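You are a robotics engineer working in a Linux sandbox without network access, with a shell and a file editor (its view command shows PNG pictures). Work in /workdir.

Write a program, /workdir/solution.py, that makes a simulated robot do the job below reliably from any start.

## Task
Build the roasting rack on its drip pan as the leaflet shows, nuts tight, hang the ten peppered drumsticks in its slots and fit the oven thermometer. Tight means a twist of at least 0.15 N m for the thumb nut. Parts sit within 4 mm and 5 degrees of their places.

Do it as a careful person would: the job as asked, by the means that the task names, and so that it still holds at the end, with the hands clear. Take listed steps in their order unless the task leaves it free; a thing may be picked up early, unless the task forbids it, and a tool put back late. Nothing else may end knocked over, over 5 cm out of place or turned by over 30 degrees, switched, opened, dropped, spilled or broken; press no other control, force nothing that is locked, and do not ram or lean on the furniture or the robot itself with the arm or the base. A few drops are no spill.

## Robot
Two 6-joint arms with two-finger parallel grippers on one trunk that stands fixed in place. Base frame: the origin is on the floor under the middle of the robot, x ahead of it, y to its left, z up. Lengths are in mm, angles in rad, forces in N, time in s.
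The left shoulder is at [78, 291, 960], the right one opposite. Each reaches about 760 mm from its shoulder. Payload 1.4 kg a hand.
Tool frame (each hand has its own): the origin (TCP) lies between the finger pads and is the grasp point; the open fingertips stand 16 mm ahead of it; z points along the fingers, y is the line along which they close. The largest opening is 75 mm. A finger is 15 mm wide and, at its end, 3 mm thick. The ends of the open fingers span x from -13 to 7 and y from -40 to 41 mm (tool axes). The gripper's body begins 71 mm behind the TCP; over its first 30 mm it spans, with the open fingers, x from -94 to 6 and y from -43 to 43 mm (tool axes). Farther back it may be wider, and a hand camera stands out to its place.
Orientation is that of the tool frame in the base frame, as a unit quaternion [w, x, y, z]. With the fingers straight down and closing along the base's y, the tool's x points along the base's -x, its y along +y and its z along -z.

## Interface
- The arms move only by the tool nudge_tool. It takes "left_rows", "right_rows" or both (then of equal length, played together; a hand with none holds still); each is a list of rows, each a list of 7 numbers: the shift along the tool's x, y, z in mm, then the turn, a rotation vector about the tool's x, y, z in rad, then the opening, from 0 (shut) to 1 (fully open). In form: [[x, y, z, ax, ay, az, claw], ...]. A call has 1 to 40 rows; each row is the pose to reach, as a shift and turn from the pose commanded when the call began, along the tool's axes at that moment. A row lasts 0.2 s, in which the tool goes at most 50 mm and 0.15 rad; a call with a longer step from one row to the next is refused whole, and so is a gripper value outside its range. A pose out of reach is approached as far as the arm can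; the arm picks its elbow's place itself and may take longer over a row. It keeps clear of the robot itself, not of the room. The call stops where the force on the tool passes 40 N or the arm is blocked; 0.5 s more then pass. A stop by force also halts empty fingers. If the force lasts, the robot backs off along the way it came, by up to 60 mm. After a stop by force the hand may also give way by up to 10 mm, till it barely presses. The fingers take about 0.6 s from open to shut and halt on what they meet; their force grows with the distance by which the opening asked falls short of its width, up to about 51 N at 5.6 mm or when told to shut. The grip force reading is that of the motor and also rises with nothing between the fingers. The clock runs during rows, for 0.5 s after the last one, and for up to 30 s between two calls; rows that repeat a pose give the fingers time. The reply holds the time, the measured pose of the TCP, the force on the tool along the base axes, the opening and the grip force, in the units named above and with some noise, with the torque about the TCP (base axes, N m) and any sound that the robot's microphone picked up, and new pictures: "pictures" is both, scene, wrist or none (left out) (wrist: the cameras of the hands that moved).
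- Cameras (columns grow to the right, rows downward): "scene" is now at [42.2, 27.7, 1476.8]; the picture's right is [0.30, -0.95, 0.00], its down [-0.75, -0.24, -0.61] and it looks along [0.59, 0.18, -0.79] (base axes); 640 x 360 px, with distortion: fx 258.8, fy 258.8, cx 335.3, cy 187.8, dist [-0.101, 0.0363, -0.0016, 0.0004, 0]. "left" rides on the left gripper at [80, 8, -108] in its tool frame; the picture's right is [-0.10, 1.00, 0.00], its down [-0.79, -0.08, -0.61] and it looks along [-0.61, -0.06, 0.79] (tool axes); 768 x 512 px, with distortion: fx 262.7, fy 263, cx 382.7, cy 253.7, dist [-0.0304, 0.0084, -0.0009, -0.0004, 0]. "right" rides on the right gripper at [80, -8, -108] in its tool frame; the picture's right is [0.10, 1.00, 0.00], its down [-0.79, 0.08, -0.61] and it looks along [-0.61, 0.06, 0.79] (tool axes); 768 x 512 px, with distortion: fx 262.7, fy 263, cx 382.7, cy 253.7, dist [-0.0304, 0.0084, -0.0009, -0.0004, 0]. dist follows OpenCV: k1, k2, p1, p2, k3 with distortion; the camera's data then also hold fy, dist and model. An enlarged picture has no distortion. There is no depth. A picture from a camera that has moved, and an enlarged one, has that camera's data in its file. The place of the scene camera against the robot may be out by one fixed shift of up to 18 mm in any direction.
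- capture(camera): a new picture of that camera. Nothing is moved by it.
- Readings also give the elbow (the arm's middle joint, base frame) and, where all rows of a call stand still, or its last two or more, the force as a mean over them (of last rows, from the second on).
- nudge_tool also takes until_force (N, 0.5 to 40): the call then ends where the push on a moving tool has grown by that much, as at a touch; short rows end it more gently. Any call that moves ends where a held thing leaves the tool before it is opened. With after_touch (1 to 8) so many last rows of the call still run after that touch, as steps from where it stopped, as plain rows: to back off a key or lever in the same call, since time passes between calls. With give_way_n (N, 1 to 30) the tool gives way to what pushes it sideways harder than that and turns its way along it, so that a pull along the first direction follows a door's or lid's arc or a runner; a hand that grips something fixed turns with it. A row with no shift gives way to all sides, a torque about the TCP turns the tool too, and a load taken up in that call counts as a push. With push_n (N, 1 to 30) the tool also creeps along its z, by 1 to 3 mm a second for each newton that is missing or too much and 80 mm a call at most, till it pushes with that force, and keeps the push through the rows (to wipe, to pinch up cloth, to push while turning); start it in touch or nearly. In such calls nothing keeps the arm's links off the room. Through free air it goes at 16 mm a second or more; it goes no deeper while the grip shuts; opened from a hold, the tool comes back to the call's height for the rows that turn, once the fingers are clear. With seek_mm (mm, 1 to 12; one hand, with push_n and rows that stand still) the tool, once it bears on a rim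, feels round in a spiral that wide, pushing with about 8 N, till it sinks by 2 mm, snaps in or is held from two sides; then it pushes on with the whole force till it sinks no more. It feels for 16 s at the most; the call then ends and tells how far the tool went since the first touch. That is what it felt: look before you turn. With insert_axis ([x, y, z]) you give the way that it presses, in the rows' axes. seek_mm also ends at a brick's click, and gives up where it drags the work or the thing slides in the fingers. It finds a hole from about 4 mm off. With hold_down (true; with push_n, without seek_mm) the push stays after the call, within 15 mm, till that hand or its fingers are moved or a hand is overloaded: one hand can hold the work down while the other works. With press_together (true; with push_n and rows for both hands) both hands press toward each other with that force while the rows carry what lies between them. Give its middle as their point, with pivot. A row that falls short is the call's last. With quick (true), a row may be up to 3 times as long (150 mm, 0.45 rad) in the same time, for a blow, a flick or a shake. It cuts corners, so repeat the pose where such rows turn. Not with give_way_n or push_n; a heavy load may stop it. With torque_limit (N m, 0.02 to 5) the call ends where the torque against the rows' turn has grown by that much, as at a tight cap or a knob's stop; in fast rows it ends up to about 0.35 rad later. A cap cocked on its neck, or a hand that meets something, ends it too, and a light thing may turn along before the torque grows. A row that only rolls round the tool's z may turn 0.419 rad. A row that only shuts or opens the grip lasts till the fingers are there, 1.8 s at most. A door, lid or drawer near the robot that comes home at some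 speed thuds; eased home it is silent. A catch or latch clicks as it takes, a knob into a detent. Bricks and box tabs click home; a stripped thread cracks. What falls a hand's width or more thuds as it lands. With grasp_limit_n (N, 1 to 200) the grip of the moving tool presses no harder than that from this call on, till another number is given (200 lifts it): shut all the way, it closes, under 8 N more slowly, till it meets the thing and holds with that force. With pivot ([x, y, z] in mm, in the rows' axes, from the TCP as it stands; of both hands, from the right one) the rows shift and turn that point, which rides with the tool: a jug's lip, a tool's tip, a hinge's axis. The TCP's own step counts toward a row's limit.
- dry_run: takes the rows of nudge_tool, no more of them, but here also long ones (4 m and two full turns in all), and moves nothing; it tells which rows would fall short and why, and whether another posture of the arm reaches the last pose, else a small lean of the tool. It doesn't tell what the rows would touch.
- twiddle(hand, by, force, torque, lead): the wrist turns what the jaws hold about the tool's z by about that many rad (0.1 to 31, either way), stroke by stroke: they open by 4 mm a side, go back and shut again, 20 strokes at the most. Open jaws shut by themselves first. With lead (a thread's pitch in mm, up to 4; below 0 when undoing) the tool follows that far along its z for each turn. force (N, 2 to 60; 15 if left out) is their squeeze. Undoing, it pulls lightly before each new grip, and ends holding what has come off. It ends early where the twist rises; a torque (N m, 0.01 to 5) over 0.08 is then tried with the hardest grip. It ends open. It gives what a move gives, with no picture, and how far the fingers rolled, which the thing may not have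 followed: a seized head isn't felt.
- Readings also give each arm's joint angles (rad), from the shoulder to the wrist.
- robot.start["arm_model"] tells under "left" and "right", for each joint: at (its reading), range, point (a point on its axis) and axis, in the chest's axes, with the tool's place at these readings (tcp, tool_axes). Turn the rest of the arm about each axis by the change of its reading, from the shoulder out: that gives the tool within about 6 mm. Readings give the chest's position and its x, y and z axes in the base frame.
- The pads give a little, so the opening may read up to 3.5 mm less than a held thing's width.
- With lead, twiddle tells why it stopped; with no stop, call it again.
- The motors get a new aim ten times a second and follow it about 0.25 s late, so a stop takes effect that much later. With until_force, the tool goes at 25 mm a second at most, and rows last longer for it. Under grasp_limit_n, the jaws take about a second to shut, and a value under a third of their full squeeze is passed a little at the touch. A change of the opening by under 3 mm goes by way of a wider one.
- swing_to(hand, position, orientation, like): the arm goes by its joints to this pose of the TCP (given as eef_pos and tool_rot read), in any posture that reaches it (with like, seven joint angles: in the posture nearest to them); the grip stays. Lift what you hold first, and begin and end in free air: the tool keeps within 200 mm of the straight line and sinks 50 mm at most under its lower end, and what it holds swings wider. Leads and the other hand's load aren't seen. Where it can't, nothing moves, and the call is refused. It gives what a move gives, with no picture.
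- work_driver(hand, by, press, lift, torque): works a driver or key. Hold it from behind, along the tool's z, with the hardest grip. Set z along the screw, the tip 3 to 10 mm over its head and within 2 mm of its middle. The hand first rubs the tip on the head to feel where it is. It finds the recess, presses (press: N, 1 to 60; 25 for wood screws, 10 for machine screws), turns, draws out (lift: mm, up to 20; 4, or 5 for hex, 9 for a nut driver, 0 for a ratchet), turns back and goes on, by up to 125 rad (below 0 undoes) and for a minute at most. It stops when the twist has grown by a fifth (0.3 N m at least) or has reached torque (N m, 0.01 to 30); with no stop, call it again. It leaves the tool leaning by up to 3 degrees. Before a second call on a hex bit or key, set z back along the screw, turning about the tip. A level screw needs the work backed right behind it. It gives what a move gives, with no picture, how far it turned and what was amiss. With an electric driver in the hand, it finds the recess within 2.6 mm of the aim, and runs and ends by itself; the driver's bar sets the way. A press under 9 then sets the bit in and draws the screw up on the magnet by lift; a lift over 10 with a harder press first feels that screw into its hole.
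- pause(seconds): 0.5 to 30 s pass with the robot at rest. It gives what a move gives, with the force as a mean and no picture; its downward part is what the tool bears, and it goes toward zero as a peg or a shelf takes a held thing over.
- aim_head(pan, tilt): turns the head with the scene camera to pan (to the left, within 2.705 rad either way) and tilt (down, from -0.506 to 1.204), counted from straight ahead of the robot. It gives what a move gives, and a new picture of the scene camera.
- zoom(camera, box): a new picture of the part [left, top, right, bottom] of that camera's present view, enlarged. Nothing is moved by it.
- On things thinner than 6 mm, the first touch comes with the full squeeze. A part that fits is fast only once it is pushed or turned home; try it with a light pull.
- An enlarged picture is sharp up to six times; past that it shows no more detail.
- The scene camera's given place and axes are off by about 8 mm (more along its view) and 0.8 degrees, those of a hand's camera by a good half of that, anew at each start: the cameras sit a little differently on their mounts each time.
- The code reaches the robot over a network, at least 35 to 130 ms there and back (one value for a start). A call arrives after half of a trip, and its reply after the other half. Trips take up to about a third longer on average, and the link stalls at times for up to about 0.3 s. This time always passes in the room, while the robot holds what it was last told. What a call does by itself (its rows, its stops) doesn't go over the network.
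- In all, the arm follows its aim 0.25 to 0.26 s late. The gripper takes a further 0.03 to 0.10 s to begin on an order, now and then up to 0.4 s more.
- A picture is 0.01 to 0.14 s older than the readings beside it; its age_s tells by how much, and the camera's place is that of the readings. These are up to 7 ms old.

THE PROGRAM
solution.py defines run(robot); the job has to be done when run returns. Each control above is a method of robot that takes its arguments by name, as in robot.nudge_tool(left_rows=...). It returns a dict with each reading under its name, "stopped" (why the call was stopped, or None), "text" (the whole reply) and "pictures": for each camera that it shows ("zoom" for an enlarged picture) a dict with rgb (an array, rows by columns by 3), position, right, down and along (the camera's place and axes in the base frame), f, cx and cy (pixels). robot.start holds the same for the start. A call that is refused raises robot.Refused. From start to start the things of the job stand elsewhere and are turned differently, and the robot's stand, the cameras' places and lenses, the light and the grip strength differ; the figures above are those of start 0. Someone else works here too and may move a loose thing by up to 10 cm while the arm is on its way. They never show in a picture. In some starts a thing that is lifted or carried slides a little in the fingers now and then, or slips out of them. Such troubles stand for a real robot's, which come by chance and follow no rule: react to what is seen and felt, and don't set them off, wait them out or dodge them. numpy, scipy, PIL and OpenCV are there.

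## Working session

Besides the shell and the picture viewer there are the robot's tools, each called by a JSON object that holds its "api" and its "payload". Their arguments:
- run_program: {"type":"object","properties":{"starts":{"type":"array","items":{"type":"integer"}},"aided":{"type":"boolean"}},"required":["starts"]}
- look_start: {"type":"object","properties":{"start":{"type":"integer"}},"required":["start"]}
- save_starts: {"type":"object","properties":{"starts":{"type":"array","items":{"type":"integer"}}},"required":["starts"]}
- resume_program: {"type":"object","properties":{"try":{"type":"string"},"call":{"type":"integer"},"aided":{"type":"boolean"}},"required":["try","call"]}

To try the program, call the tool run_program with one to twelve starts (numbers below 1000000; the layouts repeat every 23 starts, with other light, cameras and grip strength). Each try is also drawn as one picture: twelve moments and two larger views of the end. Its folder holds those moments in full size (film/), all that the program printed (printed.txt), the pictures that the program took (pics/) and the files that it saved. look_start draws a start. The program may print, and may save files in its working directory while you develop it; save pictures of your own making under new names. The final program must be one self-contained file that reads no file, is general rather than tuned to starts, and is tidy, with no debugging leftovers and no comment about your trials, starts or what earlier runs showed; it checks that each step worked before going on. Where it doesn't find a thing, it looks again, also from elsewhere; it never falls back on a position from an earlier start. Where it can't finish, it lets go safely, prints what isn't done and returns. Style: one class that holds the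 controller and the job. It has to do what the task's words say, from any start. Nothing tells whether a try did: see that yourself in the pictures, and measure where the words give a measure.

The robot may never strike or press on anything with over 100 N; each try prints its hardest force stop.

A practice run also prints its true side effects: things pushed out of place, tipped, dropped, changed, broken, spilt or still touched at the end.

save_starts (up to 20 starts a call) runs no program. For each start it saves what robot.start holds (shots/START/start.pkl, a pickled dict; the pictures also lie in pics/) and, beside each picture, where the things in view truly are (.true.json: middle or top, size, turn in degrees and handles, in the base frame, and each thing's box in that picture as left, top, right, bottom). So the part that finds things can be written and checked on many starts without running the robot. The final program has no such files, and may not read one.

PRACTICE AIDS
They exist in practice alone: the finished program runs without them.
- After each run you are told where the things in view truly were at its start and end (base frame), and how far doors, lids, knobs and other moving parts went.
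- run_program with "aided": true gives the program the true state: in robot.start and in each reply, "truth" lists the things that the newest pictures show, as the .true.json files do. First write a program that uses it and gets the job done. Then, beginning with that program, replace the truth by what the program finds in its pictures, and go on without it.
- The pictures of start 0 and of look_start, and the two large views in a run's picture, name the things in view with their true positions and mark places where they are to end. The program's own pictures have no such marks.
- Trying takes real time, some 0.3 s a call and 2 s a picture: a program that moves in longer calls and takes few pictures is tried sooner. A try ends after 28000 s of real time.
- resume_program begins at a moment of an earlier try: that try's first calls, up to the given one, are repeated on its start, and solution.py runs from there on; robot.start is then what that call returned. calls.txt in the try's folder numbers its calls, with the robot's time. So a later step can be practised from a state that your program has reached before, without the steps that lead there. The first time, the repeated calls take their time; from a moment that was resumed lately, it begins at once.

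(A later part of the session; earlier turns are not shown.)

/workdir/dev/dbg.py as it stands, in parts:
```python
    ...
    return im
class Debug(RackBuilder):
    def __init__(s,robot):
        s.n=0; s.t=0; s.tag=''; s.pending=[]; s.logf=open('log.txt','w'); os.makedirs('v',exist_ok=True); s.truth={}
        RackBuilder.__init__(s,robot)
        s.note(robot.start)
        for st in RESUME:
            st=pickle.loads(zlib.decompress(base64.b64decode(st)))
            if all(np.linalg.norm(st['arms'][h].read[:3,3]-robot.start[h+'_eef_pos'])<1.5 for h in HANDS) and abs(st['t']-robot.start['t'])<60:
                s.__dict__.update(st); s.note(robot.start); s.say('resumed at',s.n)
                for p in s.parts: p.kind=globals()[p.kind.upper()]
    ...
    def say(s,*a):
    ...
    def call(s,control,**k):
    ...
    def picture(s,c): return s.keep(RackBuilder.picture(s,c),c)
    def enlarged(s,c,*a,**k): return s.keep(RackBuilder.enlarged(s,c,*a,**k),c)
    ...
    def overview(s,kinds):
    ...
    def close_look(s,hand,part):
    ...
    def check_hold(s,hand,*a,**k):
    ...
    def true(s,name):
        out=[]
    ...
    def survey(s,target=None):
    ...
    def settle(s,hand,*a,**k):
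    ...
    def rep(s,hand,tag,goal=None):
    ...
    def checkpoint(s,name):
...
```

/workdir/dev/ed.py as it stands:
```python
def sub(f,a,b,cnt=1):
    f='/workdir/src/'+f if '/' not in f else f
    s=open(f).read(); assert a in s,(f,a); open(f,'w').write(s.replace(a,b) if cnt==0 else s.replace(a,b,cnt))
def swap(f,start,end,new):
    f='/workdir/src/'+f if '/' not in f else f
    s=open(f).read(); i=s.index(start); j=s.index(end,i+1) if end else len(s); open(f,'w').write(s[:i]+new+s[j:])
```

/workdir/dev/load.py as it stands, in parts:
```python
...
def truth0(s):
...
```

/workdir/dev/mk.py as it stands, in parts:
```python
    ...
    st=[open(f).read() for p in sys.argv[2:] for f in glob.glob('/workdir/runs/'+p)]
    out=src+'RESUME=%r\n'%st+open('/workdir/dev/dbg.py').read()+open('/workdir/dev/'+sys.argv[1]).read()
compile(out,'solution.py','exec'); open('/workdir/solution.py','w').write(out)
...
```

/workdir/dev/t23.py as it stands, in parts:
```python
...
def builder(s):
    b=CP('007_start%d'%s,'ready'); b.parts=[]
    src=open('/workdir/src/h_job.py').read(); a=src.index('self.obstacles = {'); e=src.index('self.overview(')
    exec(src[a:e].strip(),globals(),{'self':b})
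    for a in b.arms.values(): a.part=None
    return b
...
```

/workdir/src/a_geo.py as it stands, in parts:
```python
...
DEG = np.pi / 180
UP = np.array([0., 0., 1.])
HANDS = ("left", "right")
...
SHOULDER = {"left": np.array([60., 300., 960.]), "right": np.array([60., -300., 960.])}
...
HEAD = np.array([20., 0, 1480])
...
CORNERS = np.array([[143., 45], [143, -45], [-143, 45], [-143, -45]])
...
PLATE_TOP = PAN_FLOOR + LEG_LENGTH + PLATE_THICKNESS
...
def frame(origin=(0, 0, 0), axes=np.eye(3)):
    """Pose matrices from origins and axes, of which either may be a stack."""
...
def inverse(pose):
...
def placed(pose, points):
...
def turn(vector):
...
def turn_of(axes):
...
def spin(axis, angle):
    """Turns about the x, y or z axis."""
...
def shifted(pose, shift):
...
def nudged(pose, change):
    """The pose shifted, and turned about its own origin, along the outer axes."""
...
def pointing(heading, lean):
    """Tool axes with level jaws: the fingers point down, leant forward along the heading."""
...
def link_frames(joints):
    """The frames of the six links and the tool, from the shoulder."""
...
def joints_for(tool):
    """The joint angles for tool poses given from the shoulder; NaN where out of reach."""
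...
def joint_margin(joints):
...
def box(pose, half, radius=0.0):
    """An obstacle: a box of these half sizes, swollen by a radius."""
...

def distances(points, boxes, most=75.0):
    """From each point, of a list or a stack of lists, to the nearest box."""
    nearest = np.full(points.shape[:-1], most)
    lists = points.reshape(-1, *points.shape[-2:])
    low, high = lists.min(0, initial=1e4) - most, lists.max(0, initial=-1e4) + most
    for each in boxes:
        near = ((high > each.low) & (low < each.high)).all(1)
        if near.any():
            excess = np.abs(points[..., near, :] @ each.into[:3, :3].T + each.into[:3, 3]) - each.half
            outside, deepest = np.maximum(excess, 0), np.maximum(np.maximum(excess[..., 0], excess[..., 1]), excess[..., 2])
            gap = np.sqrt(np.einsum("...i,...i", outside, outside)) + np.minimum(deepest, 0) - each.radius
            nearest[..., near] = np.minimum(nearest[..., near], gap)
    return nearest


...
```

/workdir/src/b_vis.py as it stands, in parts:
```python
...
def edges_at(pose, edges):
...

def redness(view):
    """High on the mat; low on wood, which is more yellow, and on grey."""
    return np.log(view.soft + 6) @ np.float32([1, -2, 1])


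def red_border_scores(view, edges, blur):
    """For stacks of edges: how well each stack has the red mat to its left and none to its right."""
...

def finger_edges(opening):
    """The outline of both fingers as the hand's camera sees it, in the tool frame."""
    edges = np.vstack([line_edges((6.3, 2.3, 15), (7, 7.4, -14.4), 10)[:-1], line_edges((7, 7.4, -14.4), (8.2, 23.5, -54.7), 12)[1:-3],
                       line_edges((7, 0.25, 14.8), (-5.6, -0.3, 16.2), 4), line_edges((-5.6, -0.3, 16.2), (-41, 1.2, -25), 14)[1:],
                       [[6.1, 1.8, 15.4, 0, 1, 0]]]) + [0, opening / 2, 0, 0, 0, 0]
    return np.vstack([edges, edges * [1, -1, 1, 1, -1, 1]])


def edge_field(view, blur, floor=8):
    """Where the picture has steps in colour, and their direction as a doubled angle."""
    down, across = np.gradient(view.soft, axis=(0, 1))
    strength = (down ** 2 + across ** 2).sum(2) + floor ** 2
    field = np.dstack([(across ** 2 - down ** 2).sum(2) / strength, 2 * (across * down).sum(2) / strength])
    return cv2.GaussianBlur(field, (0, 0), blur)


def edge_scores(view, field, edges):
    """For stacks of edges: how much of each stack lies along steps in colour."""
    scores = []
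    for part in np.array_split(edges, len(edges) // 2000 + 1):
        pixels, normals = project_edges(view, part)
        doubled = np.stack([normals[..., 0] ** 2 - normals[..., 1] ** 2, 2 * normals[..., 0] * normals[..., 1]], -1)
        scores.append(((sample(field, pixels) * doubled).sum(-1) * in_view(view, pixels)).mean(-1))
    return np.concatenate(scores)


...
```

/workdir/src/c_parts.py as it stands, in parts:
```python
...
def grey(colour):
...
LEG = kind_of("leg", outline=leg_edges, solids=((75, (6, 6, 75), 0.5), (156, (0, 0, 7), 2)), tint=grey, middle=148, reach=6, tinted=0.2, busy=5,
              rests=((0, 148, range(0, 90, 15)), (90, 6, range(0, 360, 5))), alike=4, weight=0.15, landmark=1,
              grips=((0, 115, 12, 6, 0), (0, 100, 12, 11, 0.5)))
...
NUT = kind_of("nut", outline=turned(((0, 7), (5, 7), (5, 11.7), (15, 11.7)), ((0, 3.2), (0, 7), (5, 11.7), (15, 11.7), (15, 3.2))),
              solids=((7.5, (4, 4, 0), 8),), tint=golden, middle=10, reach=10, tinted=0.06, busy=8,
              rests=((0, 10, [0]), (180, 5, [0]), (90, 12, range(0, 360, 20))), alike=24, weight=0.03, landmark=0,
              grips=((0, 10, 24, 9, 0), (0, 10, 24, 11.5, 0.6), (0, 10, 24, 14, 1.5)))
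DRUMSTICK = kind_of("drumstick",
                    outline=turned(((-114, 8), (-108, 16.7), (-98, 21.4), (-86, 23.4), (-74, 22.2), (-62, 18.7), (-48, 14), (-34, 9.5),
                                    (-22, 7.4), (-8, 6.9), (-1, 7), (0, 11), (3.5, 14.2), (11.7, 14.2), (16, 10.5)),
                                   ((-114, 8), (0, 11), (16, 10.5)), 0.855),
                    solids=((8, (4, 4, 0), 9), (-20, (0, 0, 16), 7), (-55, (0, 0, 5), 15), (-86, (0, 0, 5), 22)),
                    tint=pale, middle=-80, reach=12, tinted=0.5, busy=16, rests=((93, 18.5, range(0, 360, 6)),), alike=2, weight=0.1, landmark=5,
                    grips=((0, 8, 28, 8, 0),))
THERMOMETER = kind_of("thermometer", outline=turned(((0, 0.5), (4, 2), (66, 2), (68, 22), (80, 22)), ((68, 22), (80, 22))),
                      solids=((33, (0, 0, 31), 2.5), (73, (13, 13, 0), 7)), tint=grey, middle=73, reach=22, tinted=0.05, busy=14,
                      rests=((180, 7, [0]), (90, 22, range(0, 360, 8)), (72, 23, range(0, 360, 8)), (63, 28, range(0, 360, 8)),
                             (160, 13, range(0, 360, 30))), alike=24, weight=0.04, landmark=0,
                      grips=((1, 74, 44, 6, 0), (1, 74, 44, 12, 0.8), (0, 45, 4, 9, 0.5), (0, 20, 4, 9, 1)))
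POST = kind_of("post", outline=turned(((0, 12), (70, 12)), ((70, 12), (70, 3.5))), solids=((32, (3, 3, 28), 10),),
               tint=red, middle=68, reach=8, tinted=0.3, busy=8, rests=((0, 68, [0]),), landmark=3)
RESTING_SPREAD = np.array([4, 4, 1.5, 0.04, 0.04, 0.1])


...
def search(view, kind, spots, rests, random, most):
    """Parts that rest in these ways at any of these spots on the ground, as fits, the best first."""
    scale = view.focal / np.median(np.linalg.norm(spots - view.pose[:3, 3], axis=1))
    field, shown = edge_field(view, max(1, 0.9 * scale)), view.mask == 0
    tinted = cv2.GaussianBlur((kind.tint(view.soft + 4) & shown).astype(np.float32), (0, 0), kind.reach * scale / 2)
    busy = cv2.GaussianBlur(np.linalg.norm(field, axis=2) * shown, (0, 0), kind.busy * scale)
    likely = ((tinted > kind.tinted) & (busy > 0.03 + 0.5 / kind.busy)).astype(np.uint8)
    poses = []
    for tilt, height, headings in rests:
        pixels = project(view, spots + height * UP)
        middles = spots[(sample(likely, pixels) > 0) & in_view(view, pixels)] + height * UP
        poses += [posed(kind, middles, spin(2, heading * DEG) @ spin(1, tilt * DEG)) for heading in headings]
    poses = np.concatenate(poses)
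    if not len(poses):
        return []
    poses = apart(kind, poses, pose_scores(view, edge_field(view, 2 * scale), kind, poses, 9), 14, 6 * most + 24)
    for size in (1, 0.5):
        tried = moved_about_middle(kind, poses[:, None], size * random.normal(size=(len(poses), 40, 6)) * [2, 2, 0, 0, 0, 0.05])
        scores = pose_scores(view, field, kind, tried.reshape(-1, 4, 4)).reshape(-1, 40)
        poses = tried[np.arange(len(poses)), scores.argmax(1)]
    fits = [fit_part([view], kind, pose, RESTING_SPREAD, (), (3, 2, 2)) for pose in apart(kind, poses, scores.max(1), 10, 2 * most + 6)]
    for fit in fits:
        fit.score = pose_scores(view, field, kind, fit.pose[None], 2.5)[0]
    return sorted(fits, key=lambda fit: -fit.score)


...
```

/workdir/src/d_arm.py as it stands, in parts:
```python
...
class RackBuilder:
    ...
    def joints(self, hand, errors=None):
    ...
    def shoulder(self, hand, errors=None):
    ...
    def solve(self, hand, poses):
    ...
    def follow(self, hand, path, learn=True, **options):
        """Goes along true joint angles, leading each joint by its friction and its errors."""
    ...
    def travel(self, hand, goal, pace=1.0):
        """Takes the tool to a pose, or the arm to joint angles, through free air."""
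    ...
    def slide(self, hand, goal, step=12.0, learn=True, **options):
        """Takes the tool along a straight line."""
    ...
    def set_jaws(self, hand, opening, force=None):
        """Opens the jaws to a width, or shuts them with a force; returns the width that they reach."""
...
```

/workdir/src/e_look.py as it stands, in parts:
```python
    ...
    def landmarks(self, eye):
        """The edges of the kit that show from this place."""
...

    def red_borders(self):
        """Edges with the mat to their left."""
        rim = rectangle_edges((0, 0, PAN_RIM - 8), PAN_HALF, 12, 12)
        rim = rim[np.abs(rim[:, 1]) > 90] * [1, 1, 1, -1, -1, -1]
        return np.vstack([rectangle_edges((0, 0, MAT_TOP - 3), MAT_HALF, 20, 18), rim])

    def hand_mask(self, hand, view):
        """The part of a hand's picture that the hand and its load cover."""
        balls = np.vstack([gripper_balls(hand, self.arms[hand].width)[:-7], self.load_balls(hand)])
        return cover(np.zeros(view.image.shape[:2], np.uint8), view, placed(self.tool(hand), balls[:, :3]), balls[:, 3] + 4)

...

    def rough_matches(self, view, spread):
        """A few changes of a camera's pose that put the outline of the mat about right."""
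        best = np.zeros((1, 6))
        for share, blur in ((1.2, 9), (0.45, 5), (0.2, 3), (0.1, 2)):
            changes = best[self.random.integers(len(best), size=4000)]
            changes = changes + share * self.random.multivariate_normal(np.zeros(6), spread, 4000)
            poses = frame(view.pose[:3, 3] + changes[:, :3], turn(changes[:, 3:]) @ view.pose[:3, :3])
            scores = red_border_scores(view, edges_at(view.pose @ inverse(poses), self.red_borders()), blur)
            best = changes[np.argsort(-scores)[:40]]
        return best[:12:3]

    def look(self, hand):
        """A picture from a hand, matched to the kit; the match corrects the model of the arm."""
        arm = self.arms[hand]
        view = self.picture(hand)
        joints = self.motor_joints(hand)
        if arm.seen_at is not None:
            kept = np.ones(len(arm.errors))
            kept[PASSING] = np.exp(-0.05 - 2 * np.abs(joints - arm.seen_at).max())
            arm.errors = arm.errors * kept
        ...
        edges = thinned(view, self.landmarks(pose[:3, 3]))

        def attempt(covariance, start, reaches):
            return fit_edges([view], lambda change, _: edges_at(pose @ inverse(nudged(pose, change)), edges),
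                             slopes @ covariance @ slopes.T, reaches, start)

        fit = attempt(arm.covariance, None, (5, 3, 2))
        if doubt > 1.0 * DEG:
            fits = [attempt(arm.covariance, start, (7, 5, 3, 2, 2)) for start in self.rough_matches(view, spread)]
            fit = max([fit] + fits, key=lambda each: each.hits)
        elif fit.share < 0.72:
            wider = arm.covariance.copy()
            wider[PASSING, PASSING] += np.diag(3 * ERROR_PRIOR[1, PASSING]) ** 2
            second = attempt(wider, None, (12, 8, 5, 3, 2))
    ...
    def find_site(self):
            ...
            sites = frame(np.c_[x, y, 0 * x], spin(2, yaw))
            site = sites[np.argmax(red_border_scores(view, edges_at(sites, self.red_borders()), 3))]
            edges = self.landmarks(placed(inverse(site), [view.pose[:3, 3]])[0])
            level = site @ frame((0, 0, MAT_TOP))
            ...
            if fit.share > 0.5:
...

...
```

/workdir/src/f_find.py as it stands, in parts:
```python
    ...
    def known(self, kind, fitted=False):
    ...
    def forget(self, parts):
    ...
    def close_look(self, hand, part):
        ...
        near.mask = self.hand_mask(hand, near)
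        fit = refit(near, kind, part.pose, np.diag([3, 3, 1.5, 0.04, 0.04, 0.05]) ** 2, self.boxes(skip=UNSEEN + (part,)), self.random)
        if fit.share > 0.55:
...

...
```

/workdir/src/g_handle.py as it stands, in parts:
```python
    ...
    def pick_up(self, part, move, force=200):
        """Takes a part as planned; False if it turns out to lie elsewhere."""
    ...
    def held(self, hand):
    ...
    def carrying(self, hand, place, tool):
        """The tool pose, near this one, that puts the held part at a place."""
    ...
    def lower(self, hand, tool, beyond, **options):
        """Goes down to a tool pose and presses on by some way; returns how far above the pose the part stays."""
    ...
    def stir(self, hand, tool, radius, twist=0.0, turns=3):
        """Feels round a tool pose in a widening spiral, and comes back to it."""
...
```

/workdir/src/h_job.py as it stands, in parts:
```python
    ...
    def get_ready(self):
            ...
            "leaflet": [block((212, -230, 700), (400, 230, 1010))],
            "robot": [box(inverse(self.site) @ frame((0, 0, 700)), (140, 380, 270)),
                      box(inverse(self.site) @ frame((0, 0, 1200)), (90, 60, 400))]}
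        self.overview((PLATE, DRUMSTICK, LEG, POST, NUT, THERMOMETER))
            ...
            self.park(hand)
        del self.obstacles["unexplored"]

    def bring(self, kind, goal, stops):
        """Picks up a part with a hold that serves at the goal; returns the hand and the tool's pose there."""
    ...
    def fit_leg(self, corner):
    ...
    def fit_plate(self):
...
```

View /tmp/a.png

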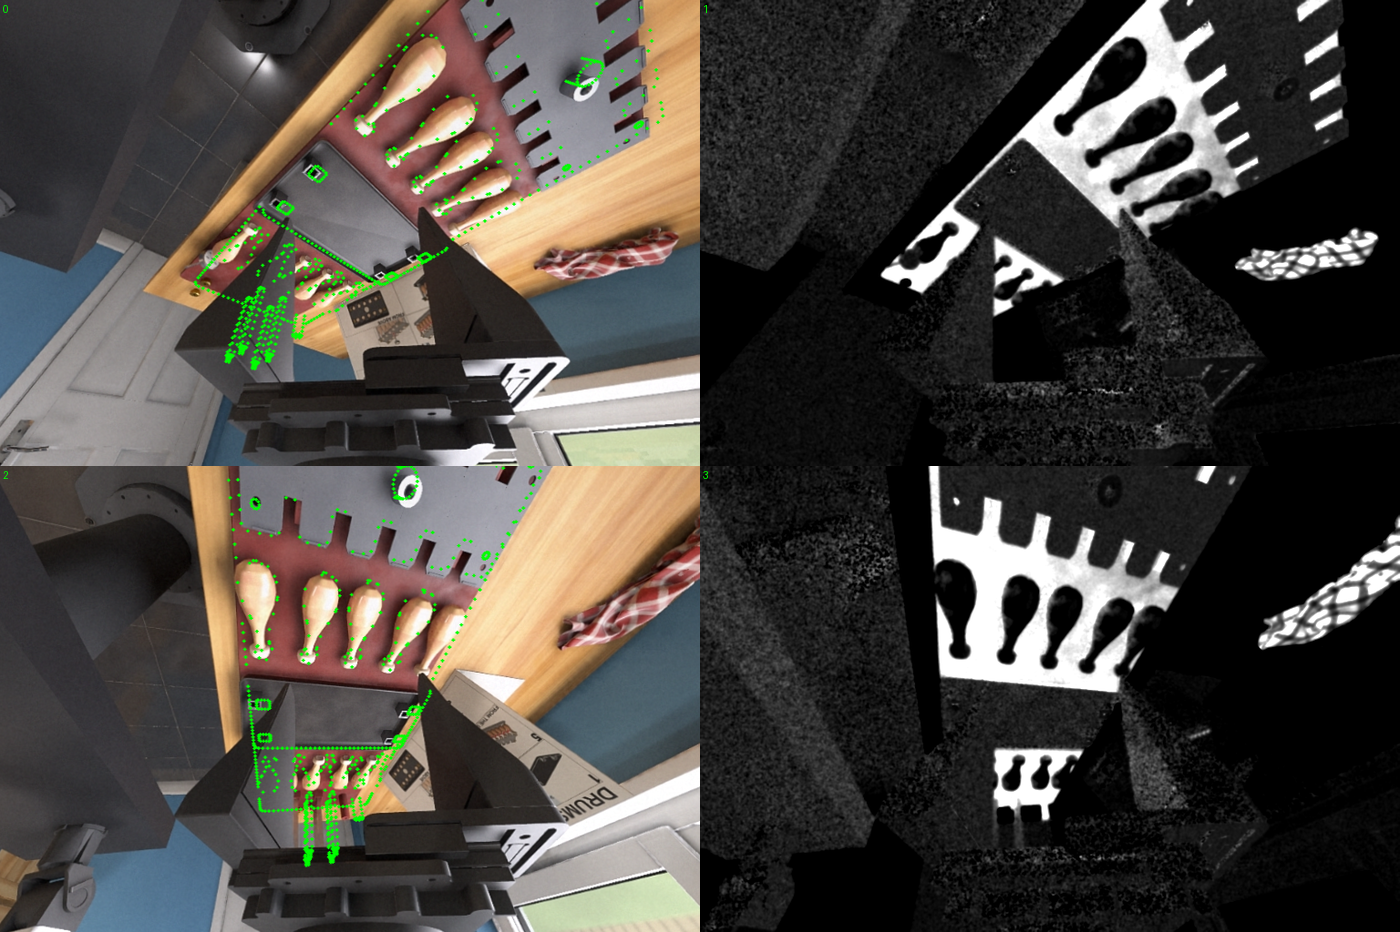

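```bash
cd /workdir/dev; python - <<'E'
from ed import *
swap('b_vis.py','def redness','def finger_edges','''def redness(view):
    """A picture that is light on the mat, and dark on wood, which is more yellow, and on grey."""
    return 500 * np.clip(cv2.GaussianBlur(np.log(view.soft + 10) @ np.float32([1, -2, 1]), (0, 0), 1), 0.1, 0.3)[..., None]


''')
swap('b_vis.py','def edge_field','def edge_scores','''def edge_field(image, blur):
    """Where a picture has steps in colour, and their direction as a doubled angle."""
    down, across = np.gradient(image, axis=(0, 1))
    strength = (down ** 2 + across ** 2).sum(2) + 64
    field = np.dstack([(across ** 2 - down ** 2).sum(2) / strength, 2 * (across * down).sum(2) / strength])
    return cv2.GaussianBlur(field, (0, 0), blur)


''')
for f in('c_parts.py','e_look.py'): sub(f,'edge_field(view, ','edge_field(view.soft, ',0)
swap('e_look.py','    def red_borders','    def hand_mask','')
swap('e_look.py','    def rough_matches','    def look','''    def rough_matches(self, view, edges, spread):
        """A few changes of a camera's pose that put the edges about where the red of the mat ends."""
        best, edges = np.zeros((1, 6)), edges[::len(edges) // 200 + 1]
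        for share, blur in ((1.2, 9), (0.45, 5), (0.2, 3), (0.1, 2)):
            changes = best[self.random.integers(len(best), size=4000)]
            changes = changes + share * self.random.multivariate_normal(np.zeros(6), spread, 4000)
            poses = frame(view.pose[:3, 3] + changes[:, :3], turn(changes[:, 3:]) @ view.pose[:3, :3])
            scores = edge_scores(view, edge_field(redness(view), blur), edges_at(view.pose @ inverse(poses), edges))
            best = changes[np.argsort(-scores)[:40]]
        return best[:12:3]

''')
sub('e_look.py','self.rough_matches(view, spread)','self.rough_matches(view, edges, spread)')
sub('e_look.py','''            site = sites[np.argmax(red_border_scores(view, edges_at(sites, self.red_borders()), 3))]
''','''            edges = self.landmarks(np.array([-400, 0, HEAD[2]]))
            site = sites[np.argmax(edge_scores(view, edge_field(redness(view), 3), edges_at(sites, edges[::2])))]
''')
E
python t28.py 1 3 4 5 6 7 9 10 12
```

```text
1 (440, 30) [438.78  32.11   0.  ] 240 0.81
   left ['267 0.70'] [-3  8  2] ['221 0.72'] [-3 -2  0] ['377 0.70'] [ 4 -2  0] ['130 0.59'] [ 0 -1 -2] ['248 0.74'] [ 1 -1  0] 5s
   right ['248 0.76'] [-1 12 -1] ['211 0.73'] [ 0 -1 -1] ['397 0.74'] [ 0 -1 -1] ['158 0.74'] [0 1 0] ['250 0.82'] [0 0 0] 4s
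3 (440, 30) [441.13  23.75   0.  ] 211 0.71
   left ['234 0.77'] [  5 -10  -3] ['221 0.74'] [-6  1 -1] ['375 0.70'] [5 1 1] ['142 0.59'] [ 0 -1 -1] ['270 0.78'] [ 0 -1  2] 4s
   right ['271 0.78'] [ 8  0 -2] ['223 0.76'] [-1 -1  0] ['425 0.77'] [ 1 -1 -1] ['146 0.70'] [0 0 2] ['305 0.71'] [0 0 4] 4s
4 (440, 80) [438.01  91.17   0.  ] 204 0.69
   left ['283 0.63'] [-2  8  1] ['220 0.73'] [-3  0  0] ['371 0.71'] [ 2 -1  0] ['129 0.65'] [ 0  0 -2] ['220 0.63'] [0 1 0] 4s
   right ['244 0.78'] [ 6 11 -1] ['239 0.74'] [1 1 0] ['387 0.78'] [ 0  0 -1] ['182 0.72'] [0 1 1] ['242 0.78'] [0 0 0] 3s
5 (490, 130) [484.83 142.36   0.  ] 192 0.72
   left ['348 0.69'] [ 2  8 -1] ['238 0.75'] [-7 -2  0] ['307 0.69'] [ 2 -2  0] ['126 0.75'] [ 1 -1  0] ['234 0.57'] [ 0  1 -1] 3s
   right ['242 0.60'] [ 0 -4  4] ['224 0.61'] [2 4 1] ['337 0.76'] [4 1 1] ['236 0.75'] [-1  2 -3] ['240 0.65'] [2 0 0] 4s
6 (390, 30) [393.43  48.92   0.  ] 244 0.82
   left ['236 0.74'] [ 6 16  0] ['210 0.73'] [-5  2 -1] ['410 0.68'] [4 4 0] ['154 0.58'] [0 0 0] ['203 0.67'] [1 0 0] 4s
   right 0s
7 (390, 130) [404.56 112.63   0.  ] 191 0.72
   left ['265 0.59'] [ 15 -23   2] ['188 0.66'] [-2 -1 -1] ['340 0.64'] [1 1 0] ['98 0.71'] [ 0  0 -1] ['215 0.60'] [0 0 0] 3s
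   right ['270 0.76'] [21 -6  1] ['266 0.71'] [-2  0 -1] ['414 0.76'] [ 1 -5  0] ['181 0.79'] [0 1 0] ['284 0.71'] [ 0 -1  2] 4s
9 (490, 30) [476.61  22.55   0.  ] 206 0.69
   left ['262 0.77'] [-7 -9  0] ['239 0.79'] [-5  0 -1] ['393 0.75'] [3 1 0] ['162 0.53'] [ 0 -1 -2] ['259 0.82'] [0 0 1] 5s
   right [] [0 0 0] ['245 0.68'] [-4  0  2] ['347 0.75'] [-1 -4 -1] ['134 0.61'] [-1 -1  0] ['222 0.76'] [0 0 0] 4s
10 (490, -20) [485.02 -27.68   0.  ] 246 0.83
   left ['270 0.79'] [  0 -15  -4] ['227 0.70'] [-5  0 -1] ['384 0.77'] [ 2 -2 -1] ['179 0.60'] [ 1 -1  0] ['227 0.69'] [0 0 0] 4s
   right ['335 0.79'] [ 5 -7 -4] ['225 0.68'] [-1 -1 -1] ['407 0.76'] [ 2 -3  0] ['140 0.70'] [0 1 5] ['302 0.76'] [0 0 3] 3s
12 (490, -70) [487.76 -60.85   0.  ] 247 0.83
   left ['295 0.87'] [-2  3 -6] ['298 0.80'] [-4  0 -1] ['383 0.77'] [4 0 0] ['201 0.64'] [0 0 1] ['233 0.72'] [0 0 2] 3s
   right ['274 0.78'] [-3 16  2] ['220 0.66'] [ 0 -2 -1] ['412 0.78'] [2 1 0] ['154 0.73'] [0 1 0] ['253 0.80'] [ 0 -1  0] 3s
```

```bash
cd /workdir/dev; python - <<'E'
from ed import *
sub('c_parts.py','landmark=1,','landmark=1, wobble=0.008,',0)
sub('c_parts.py','landmark=5,','landmark=5, wobble=0.02,'); sub('c_parts.py','landmark=0,','landmark=0, wobble=0.07,',0); sub('c_parts.py','landmark=3)','landmark=3, wobble=0.005)')
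sub('c_parts.py','RESTING_SPREAD = np.array([4, 4, 1.5, 0.04, 0.04, 0.1])\n','''

def resting_spread(kind):
    return np.diag([3.5, 3.5, 1.0, kind.wobble, kind.wobble, 0.07]) ** 2
''')
sub('c_parts.py','RESTING_SPREAD','resting_spread(kind)')
sub('f_find.py','np.diag([3, 3, 1.5, 0.04, 0.04, 0.05]) ** 2','resting_spread(kind)')
sub('g_handle.py','''        across = hold[:3, 1] * np.sign(hold[1, 1]) if kind is LEG and abs(hold[1, 1]) > 0.7 else hold[:3, 0] * np.sign(hold[1, 0]) \\
            if kind is LEG else np.array([0, 1, 0]) - hold[1, 2] * hold[:3, 2]
        arm.hold = nudged(hold, np.r_[0, 0, 0, np.cross(across, [0, 1, 0])]) @ inverse(grip)
''','''        squared = hold[1, :3] * ([1, 1, 0] if kind is not LEG else np.abs(hold[1, :3]) > 0.7)
        arm.hold = nudged(hold, np.r_[0, 0, 0, np.cross(hold[:3, :3] @ squared, [0, 1, 0])]) @ inverse(grip)
''')
sub('h_job.py','''        del self.obstacles["unexplored"]
''','''        del self.obstacles["unexplored"]
        self.obstacles["robot"] = robot_boxes(frame(np.mean([self.shoulder(hand)[:3, 3] for hand in HANDS], 0), self.site[:3, :3].T))
''')
sub('h_job.py','''[box(inverse(self.site) @ frame((0, 0, 700)), (140, 380, 270)),
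                      box(inverse(self.site) @ frame((0, 0, 1200)), (90, 60, 400))]}''','''robot_boxes(inverse(self.site) @ frame(np.mean(list(SHOULDER.values()), 0)))}''')
sub('a_geo.py','def distances(','''def robot_boxes(chest):
    """The trunk and the neck, from a pose midway between the shoulders."""
    return [box(chest @ frame((-60, 0, -260)), (140, 380, 270)), box(chest @ frame((-60, 0, 240)), (90, 60, 400))]


def distances(''')
from load import truth0
L={n:[round(v) for nm in('plate','therm') for v in [t for t in truth0(n) if nm in t['name']][0]['centre'][:2]] for n in range(20)}
sub('/workdir/dev/dbg.py','class Debug(RackBuilder):','LAY=%r\nclass Debug(RackBuilder):'%L+'''
    def layout(s):
        k=np.array([v for nm in('plate','therm') for v in ([t['centre'] for t in s.truth if nm in t['name']]+[[np.nan]*3])[0][:2]])
        n=min(LAY,key=lambda n:np.nansum(np.abs(k-LAY[n]))); return n if np.nansum(np.abs(k-LAY[n]))<6 else -1''')
E
cat > x4.py <<'E'
def screw_test(s,goal,mode):
    h='right'; a=s.arms[h]
    holds=NUT.holds; keep=holds.costs.copy(); holds.costs=np.where(holds.tools[:,2,2]<-0.999,keep,np.inf)
    s.forget([p for p in s.known(NUT) if p.pose[2,2]<0.9 or p.score<0.5])
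    h,tool=s.bring(NUT,goal,lambda p:()); holds.costs=keep; a=s.arms[h]
    tool=s.carrying(h,goal,tool); s.travel(h,shifted(tool,30*UP)); s.check_hold(h)
    top=TOP[0]
    tool=s.carrying(h,goal,tool); above=shifted(tool,(top+4)*UP); s.slide(h,above,step=5); s.settle(h,above,0.7,[a.hold[:3,3]],6,0.3)
    def see(tag):
        s.tag=tag; v=s.picture(h); s.enlarged(h,v,goal[:3,3]+np.vstack([np.eye(3),-np.eye(3)])*22+12*UP); s.rep(h,tag); s.say('    nut',s.held(h)[:3,3]-goal[:3,3])
    see('above')
    s.lower(h,shifted(tool,top*UP),7); see('pressed')
    s.stir(h,shifted(tool,(top-7)*UP),2.5); see('stirred')
    s.checkpoint('on')
    if mode==0:
        for k in range(7):
            r=s.call('twiddle',hand=h,by=[3.2,6.3,12.6,12.6,25,25,12][k],lead=1.0,torque=0.2,force=15); a.in_step=False; see('tw%d'%k)
    else:
        base=tool[:3,:3]; q=s.joints(h); base=base@spin(2,-q[5])
        def at(roll,z): return frame(goal[:3,3]*[1,1,0]+z*UP,base@spin(2,roll))
        for k in range(16):
            if k:
                s.set_jaws(h,38); s.slide(h,at(-1.6,zn),step=40); s.settle(h,at(-1.6,zn),1.5); s.set_jaws(h,0,15); see('regrip%d'%k) if k%3==1 else None
            r0=-1.6 if k else q[5]; z=s.tool(h)[2,3]
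            s.follow(h,s.solve(h,np.array([at(r,z-3) for r in np.arange(r0,1.65,0.14)])),learn=False); s.rep(h,'stroke%d'%k); zn=s.tool(h)[2,3]
        s.set_jaws(h,38); see('end')
    a.part=None; s.slide(h,shifted(s.tool(h),60*UP))
TOP=[13]
def drum_test(s,forces):
    h='right'; a=s.arms[h]
    ds=sorted([p for p in s.known(DRUMSTICK) if p.pose[1,3]<0],key=lambda p:p.pose[0,3])
    for part,force in zip(ds,forces):
        for _ in range(3):
            home=part.pose; K=placed(part.pose,[(0,0,8)])[0]; yaw=np.arctan2(home[1,2],home[0,2])
            tool=frame(K,pointing(yaw,10*DEG))@frame((0,0,-8))
            move=Record(hand=h,tool=tool,height=8,width=28,end=tool,place=home,final=True,cost=0)
            if s.pick_up(part,move,force): break
        s.say('FORCE',force,'w',a.grip_width)
        def see(tag):
            s.tag=tag; s.survey(); s.rep(h,tag); T=s.tool(h)[:3,3]; s.say('    ',min(s.true('drum'),key=lambda t:np.linalg.norm(np.subtract(t[0],T))))
        for dz,dy in ((40,-15),(35,-30),(40,-30)):
            s.slide(h,shifted(s.tool(h),(0,dy,dz)),step=10)
        see('rest'); v=s.picture(h); s.enlarged(h,v,s.tool(h)[:3,3]+np.vstack([np.eye(3),-np.eye(3)])*40-25*UP)
        for dz,dy in ((-45,0),(-25,35),(-35,25),(-42,15)):
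            s.slide(h,shifted(s.tool(h),(0,dy,dz)),step=10)
        s.set_jaws(h,50); a.part=None; part.pose=home
        s.slide(h,shifted(s.tool(h),(0,0,100)))
def body_test(s):
    h='right'; a=s.arms[h]; out=[]
    for q0 in ([0.5,0.3,1.6,1.0,0,0],[-0.2,0.3,1.6,1.0,0,0],[1.0,0.3,1.6,1.0,0,0]):
        q0=np.array(q0); s.travel(h,q0); q0=joints_for(shifted(a.command,-SHOULDER[h])); n=0
        while n<220:
            r=s.random.uniform
            T=frame((r(150,300),r(-480,100),r(755,940)),pointing(r(-1.8,1.8),r(-0.6,0.8))@spin(0,r(-0.3,0.3)))
            q=joints_for(shifted(T,-SHOULDER[h]))
            if joint_margin(q)<0.08 or abs(q[0]-q0[0])>0.6: continue
            qs=q0+(q-q0)*(np.linspace(0,1,41)[1:,None]**0.5); rel=inverse(a.command)@shifted(link_frames(qs)[-1],SHOULDER[h]); n+=1
            try: t=s.robot.dry_run(right_rows=np.c_[rel[:,:3,3],turn_of(rel[:,:3,:3]),np.ones(40)].tolist())['text']
            except s.robot.Refused as e: t='REFUSED '+str(e)
            out.append((qs,t))
    pickle.dump(out,open('body.pkl','wb'))
def experiment(s):
    n=s.layout(); mode={4:'N0',2:'N1',9:'N1',0:'B',13:'D'}.get(n,'L')
    s.get_ready(); s.say('site',s.site[:3,3],n,mode); s.checkpoint('ready')
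    if mode=='L':
        for c in CORNERS: s.fit_leg(c); s.survey(); s.say(s.true('leg'))
        s.checkpoint('legs'); s.fit_plate(); s.survey(); s.say(s.true('plate')); s.checkpoint('plate')
        s.overview((NUT,THERMOMETER)); screw_test(s,frame((-143,-45,PLATE_TOP)),n%2)
    elif mode[0]=='N':
        leg=min(s.known(LEG),key=lambda p:p.pose[0,3]-p.pose[1,3]); h='right'
        s.travel(h,frame(leg.pose[:3,3]+205*UP,pointing(0,0))); s.close_look(h,leg); TOP[0]=16
        screw_test(s,frame(placed(leg.pose,[(0,0,150)])[0]),int(mode[1]))
    elif mode=='B': body_test(s)
    else: drum_test(s,(3,4.5,6,7.5))
E
python mk.py x4.py
```

```text
21:02 1585 lines
```

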